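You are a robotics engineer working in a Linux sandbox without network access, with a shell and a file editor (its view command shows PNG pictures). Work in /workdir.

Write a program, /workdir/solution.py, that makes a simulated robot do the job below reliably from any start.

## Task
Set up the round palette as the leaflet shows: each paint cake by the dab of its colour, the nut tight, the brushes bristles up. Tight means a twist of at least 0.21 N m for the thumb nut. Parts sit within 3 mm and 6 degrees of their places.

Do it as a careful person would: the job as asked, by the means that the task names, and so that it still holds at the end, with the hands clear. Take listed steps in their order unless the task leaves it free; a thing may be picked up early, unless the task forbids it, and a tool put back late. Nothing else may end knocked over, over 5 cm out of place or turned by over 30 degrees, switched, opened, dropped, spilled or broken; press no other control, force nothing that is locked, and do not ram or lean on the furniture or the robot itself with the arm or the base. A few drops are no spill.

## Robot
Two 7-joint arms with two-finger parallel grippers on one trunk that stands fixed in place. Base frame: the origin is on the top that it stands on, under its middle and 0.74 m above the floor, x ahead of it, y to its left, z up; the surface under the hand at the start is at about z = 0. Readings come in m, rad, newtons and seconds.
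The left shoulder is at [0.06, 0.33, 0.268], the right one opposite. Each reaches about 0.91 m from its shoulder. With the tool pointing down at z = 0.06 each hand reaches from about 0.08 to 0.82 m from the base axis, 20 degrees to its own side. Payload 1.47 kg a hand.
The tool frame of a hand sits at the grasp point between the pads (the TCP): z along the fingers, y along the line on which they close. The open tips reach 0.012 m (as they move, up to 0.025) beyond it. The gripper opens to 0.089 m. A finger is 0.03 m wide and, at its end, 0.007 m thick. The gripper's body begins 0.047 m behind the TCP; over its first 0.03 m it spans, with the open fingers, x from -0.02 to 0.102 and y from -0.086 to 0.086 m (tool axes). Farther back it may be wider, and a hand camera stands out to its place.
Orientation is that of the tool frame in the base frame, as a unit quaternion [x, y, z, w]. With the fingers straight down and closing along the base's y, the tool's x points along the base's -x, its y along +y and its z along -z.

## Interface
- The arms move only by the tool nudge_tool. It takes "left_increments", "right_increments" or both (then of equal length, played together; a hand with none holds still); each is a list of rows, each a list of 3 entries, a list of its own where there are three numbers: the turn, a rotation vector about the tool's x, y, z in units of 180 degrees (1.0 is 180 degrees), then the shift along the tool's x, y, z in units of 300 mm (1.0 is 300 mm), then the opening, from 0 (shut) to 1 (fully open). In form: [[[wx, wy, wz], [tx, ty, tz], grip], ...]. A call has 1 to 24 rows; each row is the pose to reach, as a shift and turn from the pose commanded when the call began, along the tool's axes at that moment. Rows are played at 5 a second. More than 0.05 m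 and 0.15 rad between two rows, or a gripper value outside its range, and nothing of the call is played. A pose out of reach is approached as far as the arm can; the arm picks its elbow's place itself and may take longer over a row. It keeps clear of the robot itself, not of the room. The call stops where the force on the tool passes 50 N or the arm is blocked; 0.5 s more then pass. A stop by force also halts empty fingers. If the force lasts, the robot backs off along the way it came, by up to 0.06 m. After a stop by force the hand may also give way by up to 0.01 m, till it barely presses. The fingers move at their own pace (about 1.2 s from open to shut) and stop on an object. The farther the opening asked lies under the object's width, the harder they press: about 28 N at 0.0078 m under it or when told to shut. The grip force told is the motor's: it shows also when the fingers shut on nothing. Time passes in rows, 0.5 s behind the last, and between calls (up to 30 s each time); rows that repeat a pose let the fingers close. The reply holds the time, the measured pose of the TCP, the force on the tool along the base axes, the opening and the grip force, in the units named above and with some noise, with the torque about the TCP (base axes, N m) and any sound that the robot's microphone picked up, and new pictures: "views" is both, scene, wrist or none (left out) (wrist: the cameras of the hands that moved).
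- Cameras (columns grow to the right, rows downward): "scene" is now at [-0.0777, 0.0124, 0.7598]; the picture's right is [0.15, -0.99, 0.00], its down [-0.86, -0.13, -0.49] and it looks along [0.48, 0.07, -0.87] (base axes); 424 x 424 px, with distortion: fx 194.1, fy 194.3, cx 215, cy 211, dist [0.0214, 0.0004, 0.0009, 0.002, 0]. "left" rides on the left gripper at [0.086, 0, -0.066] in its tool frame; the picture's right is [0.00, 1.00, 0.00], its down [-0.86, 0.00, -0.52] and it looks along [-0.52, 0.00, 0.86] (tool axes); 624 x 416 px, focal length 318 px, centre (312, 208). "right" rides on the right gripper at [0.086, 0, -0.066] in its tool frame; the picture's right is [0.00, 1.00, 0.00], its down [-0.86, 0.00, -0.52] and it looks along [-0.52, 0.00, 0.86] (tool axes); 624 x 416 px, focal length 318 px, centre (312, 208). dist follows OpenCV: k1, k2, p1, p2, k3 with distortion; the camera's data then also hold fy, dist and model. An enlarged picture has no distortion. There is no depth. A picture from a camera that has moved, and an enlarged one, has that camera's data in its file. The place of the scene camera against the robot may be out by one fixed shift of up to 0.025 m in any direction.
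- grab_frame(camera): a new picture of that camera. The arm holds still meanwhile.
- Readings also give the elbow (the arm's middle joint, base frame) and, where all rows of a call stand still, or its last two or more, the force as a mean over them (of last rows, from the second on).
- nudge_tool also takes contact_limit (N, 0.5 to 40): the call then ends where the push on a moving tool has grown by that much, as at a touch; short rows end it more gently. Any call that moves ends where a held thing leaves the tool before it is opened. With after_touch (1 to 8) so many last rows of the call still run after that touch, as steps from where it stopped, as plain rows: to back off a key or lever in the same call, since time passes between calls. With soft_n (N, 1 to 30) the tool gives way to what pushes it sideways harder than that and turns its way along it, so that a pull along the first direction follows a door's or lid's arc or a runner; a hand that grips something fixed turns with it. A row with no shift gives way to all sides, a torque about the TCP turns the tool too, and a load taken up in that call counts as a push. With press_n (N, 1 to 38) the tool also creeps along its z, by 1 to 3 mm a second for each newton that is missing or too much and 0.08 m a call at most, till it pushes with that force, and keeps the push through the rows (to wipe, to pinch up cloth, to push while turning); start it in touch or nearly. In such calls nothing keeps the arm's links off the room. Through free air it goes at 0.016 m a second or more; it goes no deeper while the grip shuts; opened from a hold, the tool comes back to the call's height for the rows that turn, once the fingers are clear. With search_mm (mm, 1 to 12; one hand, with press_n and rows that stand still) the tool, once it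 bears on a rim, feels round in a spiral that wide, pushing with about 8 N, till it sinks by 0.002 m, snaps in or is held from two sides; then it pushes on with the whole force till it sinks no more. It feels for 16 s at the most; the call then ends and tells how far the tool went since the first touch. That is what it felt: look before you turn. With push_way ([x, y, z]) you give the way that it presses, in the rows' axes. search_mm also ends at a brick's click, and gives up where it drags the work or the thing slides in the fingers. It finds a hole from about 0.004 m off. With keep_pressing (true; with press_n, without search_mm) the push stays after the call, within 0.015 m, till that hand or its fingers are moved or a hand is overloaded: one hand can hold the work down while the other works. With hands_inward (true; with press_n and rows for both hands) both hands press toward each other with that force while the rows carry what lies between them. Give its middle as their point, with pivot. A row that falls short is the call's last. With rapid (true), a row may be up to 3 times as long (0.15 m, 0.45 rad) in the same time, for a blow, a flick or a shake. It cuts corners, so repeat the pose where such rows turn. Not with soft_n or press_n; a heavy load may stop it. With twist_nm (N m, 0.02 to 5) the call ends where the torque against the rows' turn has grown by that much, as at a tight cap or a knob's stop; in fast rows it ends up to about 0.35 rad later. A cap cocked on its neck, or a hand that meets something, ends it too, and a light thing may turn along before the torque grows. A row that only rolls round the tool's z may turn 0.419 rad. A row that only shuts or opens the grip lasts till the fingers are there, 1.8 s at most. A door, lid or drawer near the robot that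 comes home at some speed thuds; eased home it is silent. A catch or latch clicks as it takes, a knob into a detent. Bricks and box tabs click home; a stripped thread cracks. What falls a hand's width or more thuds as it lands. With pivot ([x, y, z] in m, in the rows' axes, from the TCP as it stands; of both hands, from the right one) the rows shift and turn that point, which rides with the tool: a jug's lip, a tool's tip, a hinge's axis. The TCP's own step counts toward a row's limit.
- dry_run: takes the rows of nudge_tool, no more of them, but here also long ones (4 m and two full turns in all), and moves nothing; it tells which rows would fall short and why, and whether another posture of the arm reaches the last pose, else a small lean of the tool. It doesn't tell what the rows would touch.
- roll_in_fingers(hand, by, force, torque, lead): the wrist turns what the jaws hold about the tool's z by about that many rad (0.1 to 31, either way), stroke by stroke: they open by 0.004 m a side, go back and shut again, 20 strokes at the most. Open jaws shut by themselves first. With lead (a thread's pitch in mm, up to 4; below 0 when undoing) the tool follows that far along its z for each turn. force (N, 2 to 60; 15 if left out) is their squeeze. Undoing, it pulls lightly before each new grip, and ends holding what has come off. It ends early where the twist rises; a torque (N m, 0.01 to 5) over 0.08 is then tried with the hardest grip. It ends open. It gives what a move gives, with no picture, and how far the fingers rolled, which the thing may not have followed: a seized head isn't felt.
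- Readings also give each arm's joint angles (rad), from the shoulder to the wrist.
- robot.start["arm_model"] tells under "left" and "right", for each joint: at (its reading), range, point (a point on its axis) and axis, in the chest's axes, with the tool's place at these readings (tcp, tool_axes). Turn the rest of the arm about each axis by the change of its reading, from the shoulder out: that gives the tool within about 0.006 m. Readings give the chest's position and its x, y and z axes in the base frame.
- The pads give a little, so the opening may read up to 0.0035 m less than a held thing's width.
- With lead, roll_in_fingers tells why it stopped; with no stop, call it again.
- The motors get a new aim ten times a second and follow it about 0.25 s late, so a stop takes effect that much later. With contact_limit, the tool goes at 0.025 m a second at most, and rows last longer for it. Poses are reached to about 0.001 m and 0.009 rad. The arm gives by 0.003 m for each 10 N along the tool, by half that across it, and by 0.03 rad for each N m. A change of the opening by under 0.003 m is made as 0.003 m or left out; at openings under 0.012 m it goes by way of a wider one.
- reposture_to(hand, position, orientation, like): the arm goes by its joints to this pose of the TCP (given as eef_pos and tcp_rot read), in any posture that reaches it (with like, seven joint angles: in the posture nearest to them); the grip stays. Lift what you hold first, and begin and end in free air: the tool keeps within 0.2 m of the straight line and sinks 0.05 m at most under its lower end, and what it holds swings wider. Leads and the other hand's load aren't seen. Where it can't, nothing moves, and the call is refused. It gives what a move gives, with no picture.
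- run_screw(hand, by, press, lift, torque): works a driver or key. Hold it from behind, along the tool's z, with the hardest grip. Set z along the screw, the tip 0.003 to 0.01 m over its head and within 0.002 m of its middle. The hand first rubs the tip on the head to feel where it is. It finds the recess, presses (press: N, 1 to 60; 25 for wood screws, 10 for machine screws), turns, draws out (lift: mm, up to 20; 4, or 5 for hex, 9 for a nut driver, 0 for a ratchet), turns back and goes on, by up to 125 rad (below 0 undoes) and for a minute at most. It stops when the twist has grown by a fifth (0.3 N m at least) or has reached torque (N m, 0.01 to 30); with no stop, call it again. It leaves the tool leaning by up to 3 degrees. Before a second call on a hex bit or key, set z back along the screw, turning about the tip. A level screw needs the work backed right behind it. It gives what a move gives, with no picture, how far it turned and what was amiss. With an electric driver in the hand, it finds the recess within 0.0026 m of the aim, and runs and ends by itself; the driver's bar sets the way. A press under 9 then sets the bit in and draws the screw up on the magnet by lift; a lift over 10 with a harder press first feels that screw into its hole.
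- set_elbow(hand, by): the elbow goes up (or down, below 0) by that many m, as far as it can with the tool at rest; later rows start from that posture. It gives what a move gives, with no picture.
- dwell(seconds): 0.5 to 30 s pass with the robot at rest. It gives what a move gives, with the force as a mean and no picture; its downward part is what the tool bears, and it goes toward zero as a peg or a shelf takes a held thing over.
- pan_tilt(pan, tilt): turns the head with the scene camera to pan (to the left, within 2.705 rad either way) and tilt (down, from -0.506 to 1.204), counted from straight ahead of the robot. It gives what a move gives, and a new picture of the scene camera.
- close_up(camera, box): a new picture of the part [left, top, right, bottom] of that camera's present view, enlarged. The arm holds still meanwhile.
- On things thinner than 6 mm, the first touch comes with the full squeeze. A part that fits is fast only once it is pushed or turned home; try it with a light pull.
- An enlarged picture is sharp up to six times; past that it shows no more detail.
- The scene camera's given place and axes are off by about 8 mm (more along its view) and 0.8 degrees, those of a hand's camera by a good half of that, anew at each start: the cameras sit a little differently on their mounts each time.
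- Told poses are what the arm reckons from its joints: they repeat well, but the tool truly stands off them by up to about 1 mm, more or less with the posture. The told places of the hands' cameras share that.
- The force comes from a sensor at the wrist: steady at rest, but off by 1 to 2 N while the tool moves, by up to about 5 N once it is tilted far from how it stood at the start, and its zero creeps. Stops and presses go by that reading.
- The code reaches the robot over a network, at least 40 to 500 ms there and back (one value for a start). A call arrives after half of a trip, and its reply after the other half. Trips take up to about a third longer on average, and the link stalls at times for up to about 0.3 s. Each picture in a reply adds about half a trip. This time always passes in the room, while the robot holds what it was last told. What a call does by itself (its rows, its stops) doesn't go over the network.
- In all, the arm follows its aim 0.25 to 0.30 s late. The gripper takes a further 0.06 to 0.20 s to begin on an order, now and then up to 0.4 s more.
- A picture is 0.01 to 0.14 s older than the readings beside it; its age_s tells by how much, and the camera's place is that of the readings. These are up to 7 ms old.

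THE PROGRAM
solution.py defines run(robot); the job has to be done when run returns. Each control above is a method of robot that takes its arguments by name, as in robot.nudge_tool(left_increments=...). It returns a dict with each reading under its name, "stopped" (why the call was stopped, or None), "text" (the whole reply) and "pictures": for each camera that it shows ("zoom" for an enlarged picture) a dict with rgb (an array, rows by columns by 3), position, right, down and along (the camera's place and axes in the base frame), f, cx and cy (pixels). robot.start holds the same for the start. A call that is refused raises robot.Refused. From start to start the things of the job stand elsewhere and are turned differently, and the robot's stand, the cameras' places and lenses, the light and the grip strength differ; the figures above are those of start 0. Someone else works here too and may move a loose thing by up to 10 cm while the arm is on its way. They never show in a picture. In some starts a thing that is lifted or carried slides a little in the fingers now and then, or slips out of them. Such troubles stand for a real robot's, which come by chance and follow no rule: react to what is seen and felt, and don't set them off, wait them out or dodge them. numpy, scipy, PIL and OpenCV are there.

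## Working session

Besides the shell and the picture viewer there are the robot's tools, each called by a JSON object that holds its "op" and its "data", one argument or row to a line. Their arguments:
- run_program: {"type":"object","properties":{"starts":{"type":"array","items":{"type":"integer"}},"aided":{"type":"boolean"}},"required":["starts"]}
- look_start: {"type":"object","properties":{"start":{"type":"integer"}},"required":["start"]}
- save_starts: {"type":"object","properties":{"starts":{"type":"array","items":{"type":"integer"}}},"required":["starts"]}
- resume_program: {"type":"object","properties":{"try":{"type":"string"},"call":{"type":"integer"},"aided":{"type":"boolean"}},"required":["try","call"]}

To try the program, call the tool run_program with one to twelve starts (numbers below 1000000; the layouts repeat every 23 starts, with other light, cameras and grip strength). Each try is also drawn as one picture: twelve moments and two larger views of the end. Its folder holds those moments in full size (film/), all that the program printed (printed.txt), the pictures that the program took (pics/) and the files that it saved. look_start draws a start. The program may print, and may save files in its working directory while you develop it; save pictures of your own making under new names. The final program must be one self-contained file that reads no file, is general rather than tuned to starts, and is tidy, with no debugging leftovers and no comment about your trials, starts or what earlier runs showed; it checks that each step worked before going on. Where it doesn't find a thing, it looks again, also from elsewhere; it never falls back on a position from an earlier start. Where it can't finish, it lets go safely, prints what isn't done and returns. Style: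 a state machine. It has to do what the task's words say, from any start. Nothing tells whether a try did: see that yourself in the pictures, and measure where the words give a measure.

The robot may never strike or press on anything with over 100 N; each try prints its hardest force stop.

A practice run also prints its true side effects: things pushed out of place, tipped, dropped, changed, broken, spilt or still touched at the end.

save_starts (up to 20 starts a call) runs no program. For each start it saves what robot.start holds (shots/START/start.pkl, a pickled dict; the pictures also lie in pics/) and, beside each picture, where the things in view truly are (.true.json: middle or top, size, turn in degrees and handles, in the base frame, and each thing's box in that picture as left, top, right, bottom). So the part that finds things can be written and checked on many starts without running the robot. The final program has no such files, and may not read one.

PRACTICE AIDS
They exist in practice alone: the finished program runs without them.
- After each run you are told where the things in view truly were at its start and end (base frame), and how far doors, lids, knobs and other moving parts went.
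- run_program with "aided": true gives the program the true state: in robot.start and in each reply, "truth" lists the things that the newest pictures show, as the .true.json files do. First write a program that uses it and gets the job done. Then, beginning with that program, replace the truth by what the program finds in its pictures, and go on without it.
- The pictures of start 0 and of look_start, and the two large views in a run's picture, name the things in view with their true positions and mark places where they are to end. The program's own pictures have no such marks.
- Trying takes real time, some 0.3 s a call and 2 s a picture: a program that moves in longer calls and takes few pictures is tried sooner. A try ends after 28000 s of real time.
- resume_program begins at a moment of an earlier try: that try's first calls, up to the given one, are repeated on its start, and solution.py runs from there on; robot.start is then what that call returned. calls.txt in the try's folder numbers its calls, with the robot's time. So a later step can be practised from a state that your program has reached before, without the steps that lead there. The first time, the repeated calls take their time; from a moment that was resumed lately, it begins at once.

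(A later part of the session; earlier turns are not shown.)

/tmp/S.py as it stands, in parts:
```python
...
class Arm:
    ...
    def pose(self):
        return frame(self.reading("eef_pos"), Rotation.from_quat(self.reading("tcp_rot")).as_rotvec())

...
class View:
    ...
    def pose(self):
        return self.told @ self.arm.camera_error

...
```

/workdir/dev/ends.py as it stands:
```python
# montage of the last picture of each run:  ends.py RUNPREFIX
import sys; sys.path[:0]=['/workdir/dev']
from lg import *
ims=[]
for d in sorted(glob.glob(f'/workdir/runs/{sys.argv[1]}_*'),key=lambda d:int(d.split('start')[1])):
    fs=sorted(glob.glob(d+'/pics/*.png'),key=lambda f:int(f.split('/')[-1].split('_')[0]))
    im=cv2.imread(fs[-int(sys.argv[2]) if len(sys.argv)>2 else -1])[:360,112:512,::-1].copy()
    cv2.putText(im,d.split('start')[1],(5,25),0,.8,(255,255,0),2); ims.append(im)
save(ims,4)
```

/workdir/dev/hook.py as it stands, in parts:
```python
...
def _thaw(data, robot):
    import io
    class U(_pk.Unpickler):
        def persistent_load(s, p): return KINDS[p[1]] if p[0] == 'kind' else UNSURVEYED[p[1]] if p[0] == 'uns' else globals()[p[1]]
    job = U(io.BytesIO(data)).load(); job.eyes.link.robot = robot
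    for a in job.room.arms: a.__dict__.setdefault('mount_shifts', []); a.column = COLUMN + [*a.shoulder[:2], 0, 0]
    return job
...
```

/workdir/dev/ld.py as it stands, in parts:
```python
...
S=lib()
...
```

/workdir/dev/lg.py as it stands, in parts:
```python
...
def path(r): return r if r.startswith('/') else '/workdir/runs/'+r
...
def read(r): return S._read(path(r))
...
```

{"op": "run_program", "data": {
  "starts": [69,70,71,72,73,74,75,76,77,78,79,80],
  "aided": true
}}

```text
start 69: the program ran to its end; ended at 1243 s after 633 calls; force stops 0; side effects: none; picture: runs/027_start69/film.png
truly, at the start (base frame, m): palette dish middle [0.388, 0.033, 0.05], turned -98.0 degrees; yellow paint cake middle [0.39, 0.241, 0.01], turned 20.0 degrees; orange paint cake middle [0.125, 0.108, 0.01], turned -143.0 degrees; red paint cake middle [0.234, -0.248, 0.01], turned 59.0 degrees; pink paint cake middle [0.324, -0.257, 0.01], turned -90.0 degrees; purple paint cake middle [0.489, -0.209, 0.01], turned -101.0 degrees; blue paint cake middle [0.288, -0.182, 0.01], turned -101.0 degrees; teal paint cake middle [0.375, 0.304, 0.01], turned 174.0 degrees; green paint cake middle [0.189, -0.081, 0.01], turned -164.0 degrees; beige paint cake middle [0.201, 0.273, 0.01], turned -155.0 degrees; brown paint cake middle [0.283, 0.315, 0.01], turned -99.0 degrees; grey paint cake middle [0.36, -0.165, 0.01], turned -113.0 degrees; black paint cake middle [0.196, 0.174, 0.01], turned -94.0 degrees; brush plate middle [0.571, 0.357, 0.007], turned -165.0 degrees; brush plate middle [0.489, 0.334, 0.007], turned -82.0 degrees; spacer sleeve middle [0.418, -0.185, 0.025], turned 86.0 degrees
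truly, at the end (base frame, m): palette dish middle [0.387, 0.033, 0.05], turned -98.0 degrees; yellow paint cake middle [0.482, 0.02, 0.022], turned -153.0 degrees; orange paint cake middle [0.462, -0.024, 0.022], turned 94.0 degrees; red paint cake middle [0.423, -0.055, 0.022], turned 51.0 degrees; pink paint cake middle [0.374, -0.061, 0.022], turned 22.0 degrees; purple paint cake middle [0.329, -0.042, 0.022], turned -128.0 degrees; blue paint cake middle [0.299, -0.002, 0.022], turned 173.0 degrees; teal paint cake middle [0.293, 0.047, 0.022], turned 107.0 degrees; green paint cake middle [0.312, 0.092, 0.022], turned -54.0 degrees; beige paint cake middle [0.351, 0.121, 0.022], turned -69.0 degrees; brown paint cake middle [0.4, 0.128, 0.022], turned 157.0 degrees; grey paint cake middle [0.446, 0.109, 0.022], turned 44.0 degrees; black paint cake middle [0.476, 0.069, 0.022], turned 154.0 degrees; brush plate middle [0.387, 0.033, 0.019], turned -8.0 degrees; brush plate middle [0.387, 0.034, 0.083], turned 82.0 degrees; spacer sleeve middle [0.387, 0.033, 0.051], turned -21.0 degrees
DROP red paint cake
grasp: the red paint cake has left the fingers
insert: the brown paint cake stopped 4.0 mm over its seat
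DROP spacer sleeve
grasp: the spacer sleeve has left the fingers
DROP brush plate
grasp: the brush plate has left the fingers
DROP thumb nut
grasp: the thumb nut has left the fingers
DROP brush
grasp: the brush has left the fingers
the palette is set up
calls 633 sim 1242 real 2162 cpu 84

start 70: the program ran to its end; ended at 1111 s after 603 calls; force stops 0; side effects: none; picture: runs/027_start70/film.png
truly, at the start (base frame, m): palette dish middle [0.32, 0.084, 0.05], turned -82.0 degrees; yellow paint cake middle [0.396, 0.284, 0.01], turned -80.0 degrees; orange paint cake middle [0.11, 0.161, 0.01], turned -78.0 degrees; red paint cake middle [0.227, -0.205, 0.01], turned -59.0 degrees; pink paint cake middle [0.296, -0.209, 0.01], turned -108.0 degrees; purple paint cake middle [0.362, -0.218, 0.01], turned -45.0 degrees; blue paint cake middle [0.317, -0.139, 0.01], turned -65.0 degrees; teal paint cake middle [0.363, 0.363, 0.01], turned -104.0 degrees; green paint cake middle [0.083, -0.154, 0.01], turned 169.0 degrees; beige paint cake middle [0.164, 0.362, 0.01], turned 57.0 degrees; brown paint cake middle [0.177, 0.288, 0.01], turned 70.0 degrees; grey paint cake middle [0.395, -0.133, 0.01], turned -57.0 degrees; black paint cake middle [0.307, 0.299, 0.01], turned -94.0 degrees; brush plate middle [0.519, 0.087, 0.007], turned 91.0 degrees; brush plate middle [0.485, 0.336, 0.007], turned -22.0 degrees; spacer sleeve middle [0.233, -0.144, 0.025], turned 143.0 degrees
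truly, at the end (base frame, m): palette dish middle [0.32, 0.084, 0.05], turned -82.0 degrees; yellow paint cake middle [0.415, 0.098, 0.022], turned 88.0 degrees; orange paint cake middle [0.409, 0.049, 0.022], turned -92.0 degrees; red paint cake middle [0.379, 0.01, 0.022], turned 156.0 degrees; pink paint cake middle [0.334, -0.01, 0.022], turned 101.0 degrees; purple paint cake middle [0.285, -0.004, 0.022], turned 3.0 degrees; blue paint cake middle [0.245, 0.025, 0.022], turned -16.0 degrees; teal paint cake middle [0.226, 0.069, 0.022], turned -90.0 degrees; green paint cake middle [0.232, 0.12, 0.022], turned 175.0 degrees; beige paint cake middle [0.261, 0.159, 0.022], turned 65.0 degrees; brown paint cake middle [0.307, 0.178, 0.022], turned 98.0 degrees; grey paint cake middle [0.355, 0.173, 0.022], turned -16.0 degrees; black paint cake middle [0.395, 0.143, 0.022], turned -45.0 degrees; brush plate middle [0.32, 0.084, 0.019], turned -172.0 degrees; brush plate middle [0.32, 0.084, 0.083], turned -82.0 degrees; spacer sleeve middle [0.32, 0.084, 0.051], turned -152.0 degrees
DROP red paint cake
grasp: the red paint cake has left the fingers
DROP brush plate
grasp: the brush plate has left the fingers
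DROP spacer sleeve
grasp: the spacer sleeve has left the fingers
DROP thumb nut
grasp: the thumb nut has left the fingers
DROP brush
grasp: the brush has left the fingers
the palette is set up
calls 603 sim 1111 real 1903 cpu 85

start 71: the program ran to its end; ended at 1093 s after 603 calls; force stops 0; side effects: none; picture: runs/027_start71/film.png
truly, at the start (base frame, m): palette dish middle [0.35, 0.08, 0.05], turned -90.0 degrees; yellow paint cake middle [0.379, 0.274, 0.01], turned -160.0 degrees; orange paint cake middle [0.138, 0.102, 0.01], turned 179.0 degrees; red paint cake middle [0.083, -0.14, 0.01], turned -20.0 degrees; pink paint cake middle [0.32, -0.206, 0.01], turned 149.0 degrees; purple paint cake middle [0.468, -0.115, 0.01], turned 98.0 degrees; blue paint cake middle [0.252, -0.108, 0.01], turned 164.0 degrees; teal paint cake middle [0.459, 0.358, 0.01], turned -109.0 degrees; green paint cake middle [0.171, -0.124, 0.01], turned 85.0 degrees; beige paint cake middle [0.198, 0.259, 0.01], turned -154.0 degrees; brown paint cake middle [0.35, 0.361, 0.01], turned -142.0 degrees; grey paint cake middle [0.317, -0.132, 0.01], turned -64.0 degrees; black paint cake middle [0.278, 0.285, 0.01], turned 167.0 degrees; brush plate middle [0.453, 0.273, 0.007], turned 16.0 degrees; brush plate middle [0.611, 0.432, 0.007], turned 153.0 degrees; spacer sleeve middle [0.097, 0.014, 0.025], turned -177.0 degrees
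truly, at the end (base frame, m): palette dish middle [0.35, 0.08, 0.05], turned -90.0 degrees; yellow paint cake middle [0.445, 0.08, 0.022], turned 139.0 degrees; orange paint cake middle [0.432, 0.033, 0.022], turned 166.0 degrees; red paint cake middle [0.397, -0.003, 0.022], turned -80.0 degrees; pink paint cake middle [0.35, -0.015, 0.022], turned 29.0 degrees; purple paint cake middle [0.303, -0.002, 0.022], turned 39.0 degrees; blue paint cake middle [0.268, 0.032, 0.022], turned 105.0 degrees; teal paint cake middle [0.254, 0.08, 0.022], turned -8.0 degrees; green paint cake middle [0.267, 0.127, 0.022], turned -174.0 degrees; beige paint cake middle [0.302, 0.162, 0.022], turned -133.0 degrees; brown paint cake middle [0.349, 0.174, 0.022], turned -141.0 degrees; grey paint cake middle [0.397, 0.162, 0.022], turned 41.0 degrees; black paint cake middle [0.432, 0.127, 0.022], turned 29.0 degrees; brush plate middle [0.35, 0.08, 0.019], turned 0.0 degrees; brush plate middle [0.35, 0.079, 0.083], turned -180.0 degrees; spacer sleeve middle [0.349, 0.08, 0.051], turned 163.0 degrees
DROP teal paint cake
grasp: the teal paint cake has left the fingers
DROP thumb nut
grasp: the thumb nut has left the fingers
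align: the dish is not where it was
DROP brush
grasp: the brush has left the fingers
the palette is set up
calls 603 sim 1093 real 1894 cpu 79

start 72: the program ran to its end; ended at 1275 s after 606 calls; force stops 0; side effects: none; picture: runs/027_start72/film.png
truly, at the start (base frame, m): palette dish middle [0.344, 0.176, 0.05], turned -89.0 degrees; yellow paint cake middle [0.453, 0.354, 0.01], turned -73.0 degrees; orange paint cake middle [0.162, 0.358, 0.01], turned -113.0 degrees; red paint cake middle [0.135, -0.155, 0.01], turned 81.0 degrees; pink paint cake middle [0.145, 0.024, 0.01], turned -45.0 degrees; purple paint cake middle [0.375, -0.087, 0.01], turned -107.0 degrees; blue paint cake middle [0.309, -0.006, 0.01], turned -78.0 degrees; teal paint cake middle [0.382, 0.353, 0.01], turned 180.0 degrees; green paint cake middle [0.191, -0.068, 0.01], turned 19.0 degrees; beige paint cake middle [0.092, 0.424, 0.01], turned -137.0 degrees; brown paint cake middle [0.268, 0.434, 0.01], turned -86.0 degrees; grey paint cake middle [0.369, -0.001, 0.01], turned -101.0 degrees; black paint cake middle [0.262, 0.372, 0.01], turned -116.0 degrees; brush plate middle [0.358, 0.428, 0.007], turned -135.0 degrees; brush plate middle [0.496, 0.506, 0.007], turned 139.0 degrees; spacer sleeve middle [0.457, -0.076, 0.025], turned -62.0 degrees
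truly, at the end (base frame, m): palette dish middle [0.344, 0.176, 0.05], turned -89.0 degrees; yellow paint cake middle [0.439, 0.178, 0.022], turned 108.0 degrees; orange paint cake middle [0.428, 0.13, 0.022], turned -111.0 degrees; red paint cake middle [0.394, 0.095, 0.022], turned 49.0 degrees; pink paint cake middle [0.346, 0.081, 0.022], turned -85.0 degrees; purple paint cake middle [0.299, 0.092, 0.022], turned -96.0 degrees; blue paint cake middle [0.263, 0.126, 0.022], turned 3.0 degrees; teal paint cake middle [0.249, 0.174, 0.022], turned 102.0 degrees; green paint cake middle [0.261, 0.222, 0.022], turned 57.0 degrees; beige paint cake middle [0.295, 0.257, 0.022], turned 164.0 degrees; brown paint cake middle [0.342, 0.271, 0.022], turned 139.0 degrees; grey paint cake middle [0.39, 0.259, 0.022], turned -149.0 degrees; black paint cake middle [0.426, 0.226, 0.022], turned 104.0 degrees; brush plate middle [0.345, 0.176, 0.083], turned -179.0 degrees; brush plate middle [0.345, 0.176, 0.019], turned 92.0 degrees; spacer sleeve middle [0.345, 0.176, 0.051], turned -155.0 degrees
grasp: the fingers have not got the purple paint cake
DROP grey paint cake
grasp: the grey paint cake has left the fingers
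DROP spacer sleeve
grasp: the spacer sleeve has left the fingers
DROP thumb nut
grasp: the thumb nut has left the fingers
DROP brush
grasp: the brush has left the fingers
the palette is set up
calls 606 sim 1274 real 2037 cpu 88

start 73: the program ran to its end; ended at 1776 s after 784 calls; force stops 0; side effects: none; picture: runs/027_start73/film.png
truly, at the start (base frame, m): palette dish middle [0.3, -0.27, 0.05], turned -90.0 degrees; yellow paint cake middle [0.321, -0.075, 0.01], turned -81.0 degrees; orange paint cake middle [0.166, -0.09, 0.01], turned 108.0 degrees; red paint cake middle [0.113, -0.454, 0.01], turned 145.0 degrees; pink paint cake middle [0.327, -0.472, 0.01], turned -95.0 degrees; purple paint cake middle [0.258, -0.525, 0.01], turned 180.0 degrees; blue paint cake middle [0.262, -0.459, 0.01], turned -93.0 degrees; teal paint cake middle [0.341, 0.008, 0.01], turned -117.0 degrees; green paint cake middle [0.18, -0.475, 0.01], turned -95.0 degrees; beige paint cake middle [0.025, -0.092, 0.01], turned -18.0 degrees; brown paint cake middle [0.183, -0.011, 0.01], turned -118.0 degrees; grey paint cake middle [0.398, -0.46, 0.01], turned 30.0 degrees; black paint cake middle [0.251, -0.07, 0.01], turned -98.0 degrees; brush plate middle [0.419, -0.08, 0.007], turned -165.0 degrees; brush plate middle [0.561, 0.071, 0.007], turned 16.0 degrees; spacer sleeve middle [0.469, -0.151, 0.025], turned 160.0 degrees
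truly, at the end (base frame, m): palette dish middle [0.3, -0.27, 0.05], turned -90.0 degrees; yellow paint cake middle [0.395, -0.27, 0.022], turned 134.0 degrees; orange paint cake middle [0.383, -0.318, 0.022], turned 66.0 degrees; red paint cake middle [0.348, -0.353, 0.022], turned -154.0 degrees; pink paint cake middle [0.3, -0.365, 0.022], turned -16.0 degrees; purple paint cake middle [0.252, -0.352, 0.022], turned 139.0 degrees; blue paint cake middle [0.218, -0.318, 0.022], turned 166.0 degrees; teal paint cake middle [0.205, -0.27, 0.022], turned 111.0 degrees; green paint cake middle [0.217, -0.222, 0.022], turned -79.0 degrees; beige paint cake middle [0.252, -0.188, 0.022], turned 62.0 degrees; brown paint cake middle [0.3, -0.175, 0.022], turned -134.0 degrees; grey paint cake middle [0.347, -0.187, 0.022], turned -6.0 degrees; black paint cake middle [0.382, -0.222, 0.022], turned 142.0 degrees; brush plate middle [0.3, -0.27, 0.083], turned 0.0 degrees; brush plate middle [0.3, -0.27, 0.019], turned 180.0 degrees; spacer sleeve middle [0.3, -0.27, 0.051], turned 47.0 degrees
grasp: the fingers have not got the yellow paint cake
DROP teal paint cake
grasp: the teal paint cake has left the fingers
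DROP spacer sleeve
grasp: the spacer sleeve has left the fingers
DROP brush plate
grasp: the brush plate has left the fingers
DROP thumb nut
grasp: the thumb nut has left the fingers
search: the thumb nut is not to be found
align: the dish is not where it was
DROP brush
grasp: the brush has left the fingers
the palette is set up
calls 784 sim 1776 real 2690 cpu 204

start 74: the program ran to its end; ended at 1205 s after 603 calls; force stops 0; side effects: none; picture: runs/027_start74/film.png
truly, at the start (base frame, m): palette dish middle [0.389, 0.166, 0.05], turned -88.0 degrees; yellow paint cake middle [0.391, 0.364, 0.01], turned -79.0 degrees; red paint cake middle [0.257, -0.029, 0.01], turned -75.0 degrees; pink paint cake middle [0.29, -0.127, 0.01], turned -128.0 degrees; purple paint cake middle [0.382, -0.069, 0.01], turned -105.0 degrees; blue paint cake middle [0.314, -0.011, 0.01], turned -90.0 degrees; teal paint cake middle [0.379, 0.428, 0.01], turned -98.0 degrees; green paint cake middle [0.119, 0.024, 0.01], turned -82.0 degrees; brown paint cake middle [0.31, 0.433, 0.01], turned -97.0 degrees; grey paint cake middle [0.403, -0.01, 0.01], turned -89.0 degrees; black paint cake middle [0.329, 0.353, 0.01], turned -95.0 degrees; brush plate middle [0.49, 0.356, 0.007], turned 96.0 degrees; brush plate middle [0.487, 0.457, 0.007], turned -59.0 degrees; spacer sleeve middle [0.164, -0.05, 0.025], turned 146.0 degrees; class brush middle [0.345, 0.586, 0.018], turned -84.0 degrees; class brush middle [0.35, 0.541, 0.018], turned -84.0 degrees
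truly, at the end (base frame, m): palette dish middle [0.343, 0.186, 0.05], turned -86.0 degrees; yellow paint cake middle [0.438, 0.191, 0.022], turned 85.0 degrees; orange paint cake middle [0.429, 0.144, 0.022], turned -173.0 degrees; red paint cake middle [0.396, 0.106, 0.022], turned -27.0 degrees; pink paint cake middle [0.349, 0.09, 0.022], turned 175.0 degrees; purple paint cake middle [0.301, 0.1, 0.022], turned 141.0 degrees; blue paint cake middle [0.264, 0.132, 0.022], turned 34.0 degrees; teal paint cake middle [0.248, 0.179, 0.022], turned 93.0 degrees; green paint cake middle [0.258, 0.228, 0.022], turned -119.0 degrees; beige paint cake middle [0.29, 0.265, 0.022], turned 140.0 degrees; brown paint cake middle [0.337, 0.28, 0.022], turned -73.0 degrees; grey paint cake middle [0.386, 0.271, 0.022], turned 50.0 degrees; black paint cake middle [0.423, 0.238, 0.022], turned 78.0 degrees; brush plate middle [0.344, 0.186, 0.019], turned 94.0 degrees; brush plate middle [0.344, 0.185, 0.083], turned -86.0 degrees; spacer sleeve middle [0.343, 0.186, 0.051], turned -160.0 degrees
DROP black paint cake
grasp: the black paint cake has left the fingers
DROP spacer sleeve
grasp: the spacer sleeve has left the fingers
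DROP thumb nut
grasp: the thumb nut has left the fingers
DROP brush
grasp: the brush has left the fingers
the palette is set up
calls 603 sim 1205 real 2060 cpu 82

start 75: the program ran to its end; ended at 1164 s after 614 calls; force stops 0; side effects: none; picture: runs/027_start75/film.png
truly, at the start (base frame, m): palette dish middle [0.35, 0.08, 0.05], turned -90.0 degrees; yellow paint cake middle [0.404, 0.286, 0.01], turned -92.0 degrees; orange paint cake middle [0.251, 0.261, 0.01], turned -132.0 degrees; red paint cake middle [0.149, -0.167, 0.01], turned 20.0 degrees; pink paint cake middle [0.231, -0.209, 0.01], turned -77.0 degrees; purple paint cake middle [0.358, -0.187, 0.01], turned -97.0 degrees; blue paint cake middle [0.363, -0.094, 0.01], turned -90.0 degrees; teal paint cake middle [0.396, 0.352, 0.01], turned -28.0 degrees; green paint cake middle [0.194, -0.101, 0.01], turned 170.0 degrees; beige paint cake middle [0.082, 0.216, 0.01], turned -106.0 degrees; brown paint cake middle [0.311, 0.376, 0.01], turned 46.0 degrees; grey paint cake middle [0.455, -0.121, 0.01], turned 84.0 degrees; black paint cake middle [0.316, 0.281, 0.01], turned -87.0 degrees; brush plate middle [0.496, 0.295, 0.007], turned 33.0 degrees; brush plate middle [0.562, 0.395, 0.007], turned 30.0 degrees; spacer sleeve middle [0.517, -0.119, 0.025], turned 96.0 degrees
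truly, at the end (base frame, m): palette dish middle [0.35, 0.08, 0.05], turned -90.0 degrees; yellow paint cake middle [0.445, 0.08, 0.022], turned 108.0 degrees; orange paint cake middle [0.433, 0.033, 0.022], turned -132.0 degrees; red paint cake middle [0.398, -0.003, 0.022], turned -77.0 degrees; pink paint cake middle [0.35, -0.015, 0.022], turned -97.0 degrees; purple paint cake middle [0.303, -0.003, 0.022], turned -138.0 degrees; blue paint cake middle [0.268, 0.032, 0.022], turned 32.0 degrees; teal paint cake middle [0.255, 0.08, 0.022], turned 38.0 degrees; green paint cake middle [0.267, 0.128, 0.022], turned -110.0 degrees; beige paint cake middle [0.302, 0.163, 0.022], turned 9.0 degrees; brown paint cake middle [0.35, 0.175, 0.022], turned -74.0 degrees; grey paint cake middle [0.398, 0.162, 0.022], turned -16.0 degrees; black paint cake middle [0.433, 0.128, 0.022], turned 73.0 degrees; brush plate middle [0.35, 0.08, 0.019], turned 0.0 degrees; brush plate middle [0.35, 0.08, 0.083], turned -90.0 degrees; spacer sleeve middle [0.351, 0.08, 0.051], turned 1.0 degrees
DROP beige paint cake
grasp: the beige paint cake has left the fingers
carry: the left arm was stopped on its way: stopped (left hand): the held thing left the tool; the commanded pose is now the measured one
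DROP spacer sleeve
grasp: the spacer sleeve has left the fingers
DROP thumb nut
grasp: the thumb nut has left the fingers
DROP brush
grasp: the brush has left the fingers
the palette is set up
calls 614 sim 1164 real 2048 cpu 85

start 76: the program ran to its end; ended at 1401 s after 670 calls; force stops 0; side effects: none; picture: runs/027_start76/film.png
truly, at the start (base frame, m): palette dish middle [0.343, 0.067, 0.05], turned -91.0 degrees; yellow paint cake middle [0.364, 0.281, 0.01], turned -83.0 degrees; orange paint cake middle [0.152, 0.204, 0.01], turned 140.0 degrees; red paint cake middle [0.218, -0.191, 0.01], turned -80.0 degrees; pink paint cake middle [0.443, -0.215, 0.01], turned -89.0 degrees; purple paint cake middle [0.362, -0.209, 0.01], turned 174.0 degrees; blue paint cake middle [0.239, -0.113, 0.01], turned -68.0 degrees; teal paint cake middle [0.439, 0.319, 0.01], turned -80.0 degrees; green paint cake middle [0.113, -0.018, 0.01], turned 84.0 degrees; beige paint cake middle [0.205, 0.406, 0.01], turned 158.0 degrees; brown paint cake middle [0.224, 0.246, 0.01], turned 75.0 degrees; grey paint cake middle [0.421, -0.122, 0.01], turned -77.0 degrees; black paint cake middle [0.282, 0.342, 0.01], turned -112.0 degrees; brush plate middle [0.57, 0.347, 0.007], turned -99.0 degrees; brush plate middle [0.52, 0.477, 0.007], turned -4.0 degrees; spacer sleeve middle [0.514, -0.018, 0.025], turned 100.0 degrees
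truly, at the end (base frame, m): palette dish middle [0.343, 0.067, 0.05], turned -91.0 degrees; yellow paint cake middle [0.439, 0.066, 0.022], turned -23.0 degrees; orange paint cake middle [0.424, 0.018, 0.022], turned -122.0 degrees; red paint cake middle [0.389, -0.016, 0.022], turned -124.0 degrees; pink paint cake middle [0.341, -0.027, 0.022], turned 149.0 degrees; purple paint cake middle [0.294, -0.014, 0.022], turned -7.0 degrees; blue paint cake middle [0.26, 0.021, 0.022], turned 179.0 degrees; teal paint cake middle [0.248, 0.069, 0.022], turned 175.0 degrees; green paint cake middle [0.261, 0.116, 0.022], turned 42.0 degrees; beige paint cake middle [0.297, 0.15, 0.022], turned -155.0 degrees; brown paint cake middle [0.345, 0.161, 0.022], turned 154.0 degrees; grey paint cake middle [0.392, 0.148, 0.022], turned -37.0 degrees; black paint cake middle [0.426, 0.113, 0.022], turned -173.0 degrees; brush plate middle [0.343, 0.067, 0.083], turned 89.0 degrees; brush plate middle [0.343, 0.067, 0.019], turned -1.0 degrees; spacer sleeve middle [0.343, 0.067, 0.051], turned 130.0 degrees
grasp: the right hand was stopped: stopped in row 5 (right hand): the held thing left the tool; the commanded pose is now the measured one
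DROP blue paint cake
grasp: the blue paint cake has left the fingers
DROP brush plate
grasp: the brush plate has left the fingers
grasp: the left hand was stopped: stopped in row 6 (left hand): the held thing left the tool; the commanded pose is now the measured one
DROP spacer sleeve
grasp: the spacer sleeve has left the fingers
DROP thumb nut
grasp: the thumb nut has left the fingers
grasp: the right hand was stopped: stopped in row 6 (right hand): the held thing left the tool; the commanded pose is now the measured one
DROP brush
grasp: the brush has left the fingers
the palette is set up
calls 670 sim 1401 real 2292 cpu 97

start 77: the program ran to its end; ended at 1125 s after 598 calls; force stops 0; side effects: none; picture: runs/027_start77/film.png
truly, at the start (base frame, m): palette dish middle [0.386, 0.079, 0.05], turned -90.0 degrees; yellow paint cake middle [0.368, 0.287, 0.01], turned -89.0 degrees; orange paint cake middle [0.09, 0.089, 0.01], turned 103.0 degrees; red paint cake middle [0.161, -0.189, 0.01], turned 52.0 degrees; pink paint cake middle [0.258, -0.201, 0.01], turned 73.0 degrees; purple paint cake middle [0.45, -0.144, 0.01], turned -65.0 degrees; blue paint cake middle [0.264, -0.127, 0.01], turned -88.0 degrees; teal paint cake middle [0.393, 0.365, 0.01], turned -88.0 degrees; green paint cake middle [0.196, -0.089, 0.01], turned -35.0 degrees; beige paint cake middle [0.195, 0.28, 0.01], turned 167.0 degrees; brown paint cake middle [0.247, 0.357, 0.01], turned -29.0 degrees; grey paint cake middle [0.365, -0.133, 0.01], turned -75.0 degrees; black paint cake middle [0.3, 0.272, 0.01], turned -93.0 degrees; brush plate middle [0.458, 0.284, 0.007], turned -71.0 degrees; brush plate middle [0.615, 0.343, 0.007], turned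 -4.0 degrees; spacer sleeve middle [0.481, -0.23, 0.025], turned -56.0 degrees
truly, at the end (base frame, m): palette dish middle [0.385, 0.079, 0.05], turned -90.0 degrees; yellow paint cake middle [0.481, 0.078, 0.022], turned -129.0 degrees; orange paint cake middle [0.468, 0.03, 0.022], turned -177.0 degrees; red paint cake middle [0.433, -0.004, 0.022], turned 11.0 degrees; pink paint cake middle [0.385, -0.017, 0.022], turned -28.0 degrees; purple paint cake middle [0.337, -0.004, 0.022], turned 94.0 degrees; blue paint cake middle [0.303, 0.031, 0.022], turned 91.0 degrees; teal paint cake middle [0.29, 0.079, 0.022], turned -108.0 degrees; green paint cake middle [0.303, 0.127, 0.022], turned -175.0 degrees; beige paint cake middle [0.338, 0.161, 0.022], turned -148.0 degrees; brown paint cake middle [0.386, 0.174, 0.022], turned -49.0 degrees; grey paint cake middle [0.433, 0.161, 0.022], turned 52.0 degrees; black paint cake middle [0.468, 0.126, 0.022], turned 46.0 degrees; brush plate middle [0.386, 0.079, 0.083], turned -90.0 degrees; brush plate middle [0.386, 0.079, 0.019], turned 180.0 degrees; spacer sleeve middle [0.385, 0.078, 0.051], turned -119.0 degrees
DROP purple paint cake
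grasp: the purple paint cake has left the fingers
DROP spacer sleeve
grasp: the spacer sleeve has left the fingers
DROP thumb nut
grasp: the thumb nut has left the fingers
insert: the brush stopped 77.2 mm over its seat
DROP brush
grasp: the brush has left the fingers
the palette is set up
calls 598 sim 1125 real 1933 cpu 72

start 78: the program ran to its end; ended at 1361 s after 634 calls; force stops 0; side effects: none; picture: runs/027_start78/film.png
truly, at the start (base frame, m): palette dish middle [0.35, 0.18, 0.05], turned -90.0 degrees; yellow paint cake middle [0.381, 0.383, 0.01], turned -80.0 degrees; red paint cake middle [0.165, -0.065, 0.01], turned 29.0 degrees; pink paint cake middle [0.288, -0.075, 0.01], turned -100.0 degrees; purple paint cake middle [0.431, -0.092, 0.01], turned -151.0 degrees; blue paint cake middle [0.305, -0.008, 0.01], turned -89.0 degrees; teal paint cake middle [0.387, 0.45, 0.01], turned -82.0 degrees; green paint cake middle [0.211, 0.001, 0.01], turned -106.0 degrees; grey paint cake middle [0.417, 0.0, 0.01], turned -101.0 degrees; brush plate middle [0.463, 0.369, 0.007], turned -169.0 degrees; brush plate middle [0.56, 0.441, 0.007], turned -4.0 degrees; spacer sleeve middle [0.104, 0.121, 0.025], turned -47.0 degrees; class brush middle [0.432, 0.563, 0.018], turned -106.0 degrees; class brush middle [0.419, 0.519, 0.018], turned -106.0 degrees; class brush middle [0.328, -0.188, 0.018], turned -118.0 degrees; class brush middle [0.307, -0.228, 0.018], turned -118.0 degrees
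truly, at the end (base frame, m): palette dish middle [0.35, 0.18, 0.05], turned -90.0 degrees; yellow paint cake middle [0.445, 0.18, 0.022], turned -120.0 degrees; orange paint cake middle [0.433, 0.132, 0.022], turned -109.0 degrees; red paint cake middle [0.398, 0.098, 0.022], turned 65.0 degrees; pink paint cake middle [0.35, 0.085, 0.022], turned 18.0 degrees; purple paint cake middle [0.303, 0.097, 0.022], turned -32.0 degrees; blue paint cake middle [0.267, 0.132, 0.022], turned -9.0 degrees; teal paint cake middle [0.254, 0.18, 0.022], turned -81.0 degrees; green paint cake middle [0.267, 0.227, 0.022], turned -71.0 degrees; beige paint cake middle [0.302, 0.262, 0.022], turned -164.0 degrees; brown paint cake middle [0.35, 0.275, 0.022], turned 29.0 degrees; grey paint cake middle [0.398, 0.262, 0.022], turned -42.0 degrees; black paint cake middle [0.432, 0.227, 0.022], turned -175.0 degrees; brush plate middle [0.35, 0.18, 0.083], turned 0.0 degrees; brush plate middle [0.35, 0.18, 0.019], turned -180.0 degrees; spacer sleeve middle [0.351, 0.179, 0.051], turned 137.0 degrees
DROP blue paint cake
grasp: the blue paint cake has left the fingers
grasp: the fingers have not got the brush plate
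DROP spacer sleeve
grasp: the spacer sleeve has left the fingers
align: the dish is not where it was
DROP thumb nut
grasp: the thumb nut has left the fingers
DROP brush
grasp: the brush has left the fingers
the palette is set up
calls 634 sim 1361 real 2278 cpu 110

start 79: the program ran to its end; ended at 1478 s after 708 calls; force stops 0; side effects: none; picture: runs/027_start79/film.png
truly, at the start (base frame, m): palette dish middle [0.224, -0.01, 0.05], turned -90.0 degrees; yellow paint cake middle [0.402, 0.092, 0.01], turned -92.0 degrees; orange paint cake middle [0.153, 0.166, 0.01], turned -99.0 degrees; red paint cake middle [-0.012, -0.23, 0.01], turned 175.0 degrees; pink paint cake middle [0.234, -0.288, 0.01], turned 103.0 degrees; purple paint cake middle [0.311, -0.299, 0.01], turned -65.0 degrees; blue paint cake middle [0.228, -0.212, 0.01], turned -91.0 degrees; teal paint cake middle [0.403, 0.169, 0.01], turned 28.0 degrees; green paint cake middle [0.028, -0.167, 0.01], turned -54.0 degrees; beige paint cake middle [0.153, 0.247, 0.01], turned -99.0 degrees; brown paint cake middle [0.305, 0.234, 0.01], turned -103.0 degrees; grey paint cake middle [0.333, -0.196, 0.01], turned 36.0 degrees; black paint cake middle [0.245, 0.171, 0.01], turned -85.0 degrees; brush plate middle [0.442, 0.25, 0.007], turned -90.0 degrees; brush plate middle [-0.023, 0.209, 0.007], turned 90.0 degrees; spacer sleeve middle [0.43, -0.268, 0.025], turned 111.0 degrees
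truly, at the end (base frame, m): palette dish middle [0.223, -0.01, 0.05], turned -90.0 degrees; yellow paint cake middle [0.318, -0.01, 0.022], turned 88.0 degrees; orange paint cake middle [0.306, -0.057, 0.022], turned -99.0 degrees; red paint cake middle [0.271, -0.092, 0.022], turned 94.0 degrees; pink paint cake middle [0.224, -0.105, 0.022], turned 143.0 degrees; purple paint cake middle [0.176, -0.092, 0.022], turned -45.0 degrees; blue paint cake middle [0.142, -0.058, 0.022], turned -152.0 degrees; teal paint cake middle [0.129, -0.01, 0.022], turned 109.0 degrees; green paint cake middle [0.141, 0.037, 0.022], turned -54.0 degrees; beige paint cake middle [0.176, 0.072, 0.022], turned -40.0 degrees; brown paint cake middle [0.224, 0.085, 0.022], turned -6.0 degrees; grey paint cake middle [0.271, 0.072, 0.022], turned 57.0 degrees; black paint cake middle [0.305, 0.038, 0.022], turned 157.0 degrees; brush plate middle [0.224, -0.01, 0.019], turned 180.0 degrees; brush plate middle [0.224, -0.01, 0.083], turned -90.0 degrees; spacer sleeve middle [0.224, -0.01, 0.051], turned 118.0 degrees
DROP brown paint cake
grasp: the brown paint cake has left the fingers
DROP brush plate
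grasp: the brush plate has left the fingers
DROP thumb nut
grasp: the thumb nut has left the fingers
grasp: the thumb nut is not where it was
align: the dish is not where it was
grasp: the right hand was stopped: stopped in row 6 (right hand): the held thing left the tool; the commanded pose is now the measured one
DROP brush
grasp: the brush has left the fingers
insert: the brush stopped 10.7 mm over its seat
the palette is set up
calls 708 sim 1478 real 2350 cpu 116

start 80: the program ran to its end; ended at 2878 s after 1392 calls; force stops 0; side effects: none; picture: runs/027_start80/film.png
truly, at the start (base frame, m): palette dish middle [0.35, -0.22, 0.05], turned -90.0 degrees; yellow paint cake middle [0.37, -0.024, 0.01], turned -95.0 degrees; orange paint cake middle [0.191, -0.046, 0.01], turned -104.0 degrees; pink paint cake middle [0.284, -0.457, 0.01], turned 163.0 degrees; purple paint cake middle [0.497, -0.413, 0.01], turned -98.0 degrees; blue paint cake middle [0.316, -0.393, 0.01], turned 178.0 degrees; teal paint cake middle [0.394, 0.091, 0.01], turned 75.0 degrees; green paint cake middle [0.168, -0.327, 0.01], turned 5.0 degrees; beige paint cake middle [0.089, -0.082, 0.01], turned -63.0 degrees; brown paint cake middle [0.193, 0.034, 0.01], turned -93.0 degrees; grey paint cake middle [0.419, -0.437, 0.01], turned -79.0 degrees; black paint cake middle [0.297, -0.015, 0.01], turned -70.0 degrees; brush plate middle [0.458, -0.023, 0.007], turned -104.0 degrees; brush plate middle [0.522, 0.078, 0.007], turned 178.0 degrees; spacer sleeve middle [0.522, -0.574, 0.025], turned 92.0 degrees; class brush middle [0.325, 0.204, 0.018], turned -99.0 degrees
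truly, at the end (base frame, m): palette dish middle [0.35, -0.22, 0.05], turned -90.0 degrees; yellow paint cake middle [0.444, -0.22, 0.022], turned -114.0 degrees; orange paint cake middle [0.432, -0.268, 0.022], turned 77.0 degrees; red paint cake middle [0.397, -0.303, 0.022], turned 3.0 degrees; pink paint cake middle [0.349, -0.315, 0.022], turned -158.0 degrees; purple paint cake middle [0.302, -0.303, 0.022], turned -84.0 degrees; blue paint cake middle [0.267, -0.268, 0.022], turned -62.0 degrees; teal paint cake middle [0.254, -0.221, 0.022], turned 175.0 degrees; green paint cake middle [0.267, -0.172, 0.022], turned 61.0 degrees; beige paint cake middle [0.302, -0.137, 0.022], turned -6.0 degrees; brown paint cake middle [0.349, -0.125, 0.022], turned -133.0 degrees; grey paint cake middle [0.397, -0.137, 0.022], turned 168.0 degrees; black paint cake middle [0.431, -0.172, 0.022], turned -146.0 degrees; brush plate middle [0.349, -0.22, 0.083], turned -89.0 degrees; brush plate middle [0.349, -0.22, 0.019], turned 0.0 degrees; class brush middle [0.325, 0.204, 0.018], turned -99.0 degrees
DROP beige paint cake
grasp: the beige paint cake has left the fingers
DROP brush plate
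grasp: the brush plate has left the fingers
DROP spacer sleeve
grasp: the spacer sleeve has left the fingers
DROP thumb nut
grasp: the thumb nut has left the fingers
grasp: the thumb nut is not where it was
insert: the thumb nut stopped 1.0 mm over its seat
search: the thumb nut is not to be found
search: the thumb nut is not to be found
search: the thumb nut is not to be found
search: the thumb nut is not to be found
search: the thumb nut is not to be found
search: the thumb nut is not to be found
search: the thumb nut is not to be found
DEV STOP
calls 1392 sim 2878 real 4106 cpu 796
```

```bash
cd /workdir; python3 dev/ends.py 027; cat > /tmp/c.py <<'E'
import sys,time; sys.path[:0]=['/workdir/dev']
from lg import *
np.set_printoptions(precision=3,suppress=True,linewidth=200)
for r in ('027_start80','027_start73','027_start79'):
    print(r)
    for e in read(r):
        if e[0]=='state' and 'nut' in e[4] and e[2] not in('CHOOSE',) and e[1]<800:
            job=S._thaw(e[3],None); p=job.part
            if p.kind is S.NUT: print('  ',e[1],e[2],p.pose[:3,3],p.pose[:3,2],round(p.merit,2),p.upset)
E
python3 /tmp/c.py
```

```text
027_start80
   413 APPROACH [ 0.579 -0.49   0.009] [-0. -0.  1.] 0.8 False
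   418 GRASP [ 0.579 -0.489  0.009] [-0. -0.  1.] 0.91 False
   424 RECOVER [ 0.58  -0.489  0.009] [-0. -0.  1.] 0.73 False
   426 SEARCH [ 0.58  -0.49   0.125] [-0.001 -0.004  1.   ] 0.0 True
   437 APPROACH [ 0.568 -0.49   0.013] [-0.829 -0.083  0.554] 0.84 True
   442 GRASP [ 0.569 -0.49   0.013] [-0.828 -0.09   0.554] 0.72 True
   443 RECOVER [ 0.569 -0.49   0.013] [-0.828 -0.09   0.554] 0.0 True
   444 SEARCH [ 0.569 -0.49   0.013] [-0.828 -0.09   0.554] 0.0 True
   456 APPROACH [ 0.569 -0.49   0.014] [-0.827 -0.09   0.555] 0.88 True
   461 GRASP [ 0.569 -0.49   0.014] [-0.829 -0.075  0.555] 0.83 True
   465 CARRY [ 0.569 -0.49   0.014] [-0.829 -0.078  0.555] 0.75 True
   467 ALIGN [ 0.569 -0.49   0.014] [-0.829 -0.078  0.555] 0.75 True
   470 INSERT [ 0.569 -0.49   0.014] [-0.829 -0.078  0.555] 0.75 True
   476 RECOVER [ 0.569 -0.49   0.014] [-0.829 -0.078  0.555] 0.75 True
   479 SEARCH [ 0.351 -0.219  0.107] [-0.013 -0.01   1.   ] 0.0 True
   600 RECOVER [ 0.351 -0.219  0.107] [-0.013 -0.01   1.   ] 0.0 True
   600 SEARCH [ 0.351 -0.219  0.107] [-0.013 -0.01   1.   ] 0.0 True
   735 RECOVER [ 0.351 -0.219  0.107] [-0.013 -0.01   1.   ] 0.0 True
   735 SEARCH [ 0.351 -0.219  0.107] [-0.013 -0.01   1.   ] 0.0 True
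027_start73
   422 APPROACH [ 0.442 -0.539  0.009] [0. 0. 1.] 0.78 False
   427 GRASP [ 0.443 -0.538  0.009] [-0. -0.  1.] 0.96 False
   433 RECOVER [ 0.443 -0.538  0.009] [-0. -0.  1.] 0.83 False
   435 SEARCH [ 0.443 -0.538  0.124] [ 0.004 -0.002  1.   ] 0.0 True
   582 RECOVER [ 0.443 -0.538  0.124] [ 0.004 -0.002  1.   ] 0.0 True
   582 SEARCH [ 0.443 -0.538  0.124] [ 0.004 -0.002  1.   ] 0.0 True
   592 APPROACH [ 0.453 -0.554  0.015] [ 0.943 -0.327 -0.062] 0.78 True
   597 GRASP [ 0.453 -0.554  0.015] [ 0.944 -0.324 -0.062] 0.95 True
   601 CARRY [ 0.453 -0.554  0.015] [ 0.933 -0.354 -0.062] 0.68 True
   604 ALIGN [ 0.453 -0.554  0.015] [ 0.933 -0.354 -0.062] 0.68 True
   605 RECOVER [ 0.453 -0.554  0.015] [ 0.933 -0.354 -0.062] 0.68 True
   607 CARRY [ 0.453 -0.554  0.015] [ 0.933 -0.354 -0.062] 0.68 True
   610 ALIGN [ 0.453 -0.554  0.015] [ 0.933 -0.354 -0.062] 0.68 True
   613 INSERT [ 0.453 -0.554  0.015] [ 0.933 -0.354 -0.062] 0.68 True
   621 RELEASE [ 0.453 -0.554  0.015] [ 0.933 -0.354 -0.062] 0.68 True
   623 VERIFY [ 0.3   -0.269  0.106] [-0. -0.  1.] 0.68 True
   627 TIGHTEN [ 0.3   -0.268  0.107] [ 0. -0.  1.] 0.68 True
   636 RELEASE [ 0.299 -0.268  0.107] [ 0. -0.  1.] 0.68 True
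   638 VERIFY [ 0.3   -0.27   0.099] [-0. -0.  1.] 0.68 True
027_start79
   400 SEARCH [ 0.372 -0.256  0.009] [ 0. -0.  1.] 0.0 False
   405 APPROACH [ 0.372 -0.256  0.009] [0. 0. 1.] 0.86 False
   409 GRASP [ 0.372 -0.256  0.009] [-0. -0.  1.] 0.98 False
   415 RECOVER [ 0.372 -0.256  0.009] [-0. -0.  1.] 0.89 False
   417 SEARCH [ 0.372 -0.256  0.124] [0.002 0.004 1.   ] 0.0 True
   426 APPROACH [ 0.305 -0.239  0.01 ] [-0.032  0.011 -0.999] 0.91 True
   431 GRASP [ 0.304 -0.239  0.01 ] [-0.032  0.011 -0.999] 0.92 True
   435 CARRY [ 0.304 -0.239  0.01 ] [-0.032  0.011 -0.999] 0.91 True
   435 SET_DOWN [ 0.304 -0.239  0.01 ] [-0.032  0.011 -0.999] 0.91 True
   440 RECOVER [ 0.44  -0.41   0.017] [-1.     0.001  0.004] 0.0 True
   441 SEARCH [ 0.44  -0.41   0.017] [-1.     0.001  0.004] 0.0 True
   452 APPROACH [ 0.438 -0.411  0.013] [-1.     0.017  0.011] 0.84 True
   457 GRASP [ 0.438 -0.411  0.013] [-1.    -0.014  0.011] 0.9 True
   458 RECOVER [ 0.438 -0.411  0.013] [-1.    -0.014  0.011] 0.0 True
   459 SEARCH [ 0.438 -0.411  0.013] [-1.    -0.014  0.011] 0.0 True
   470 APPROACH [ 0.438 -0.41   0.012] [-1.     0.007  0.01 ] 0.87 True
   475 GRASP [ 0.438 -0.41   0.012] [-0.999  0.037  0.01 ] 0.84 True
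   480 CARRY [ 0.439 -0.411  0.012] [-1.     0.013  0.01 ] 0.61 True
   483 ALIGN [ 0.439 -0.411  0.012] [-1.     0.013  0.01 ] 0.61 True
   484 RECOVER [ 0.439 -0.411  0.012] [-1.     0.013  0.01 ] 0.61 True
   486 CARRY [ 0.439 -0.411  0.012] [-1.     0.013  0.01 ] 0.61 True
   489 ALIGN [ 0.439 -0.411  0.012] [-1.     0.013  0.01 ] 0.61 True
   492 INSERT [ 0.439 -0.411  0.012] [-1.     0.013  0.01 ] 0.61 True
   500 RELEASE [ 0.439 -0.411  0.012] [-1.     0.013  0.01 ] 0.61 True
   502 VERIFY [ 0.222 -0.01   0.107] [0. 0. 1.] 0.61 True
   505 TIGHTEN [ 0.223 -0.009  0.107] [ 0. -0.  1.] 0.61 True
   514 RELEASE [ 0.222 -0.009  0.107] [ 0. -0.  1.] 0.61 True
   516 VERIFY [ 0.222 -0.01   0.099] [0. 0. 1.] 0.61 True
```

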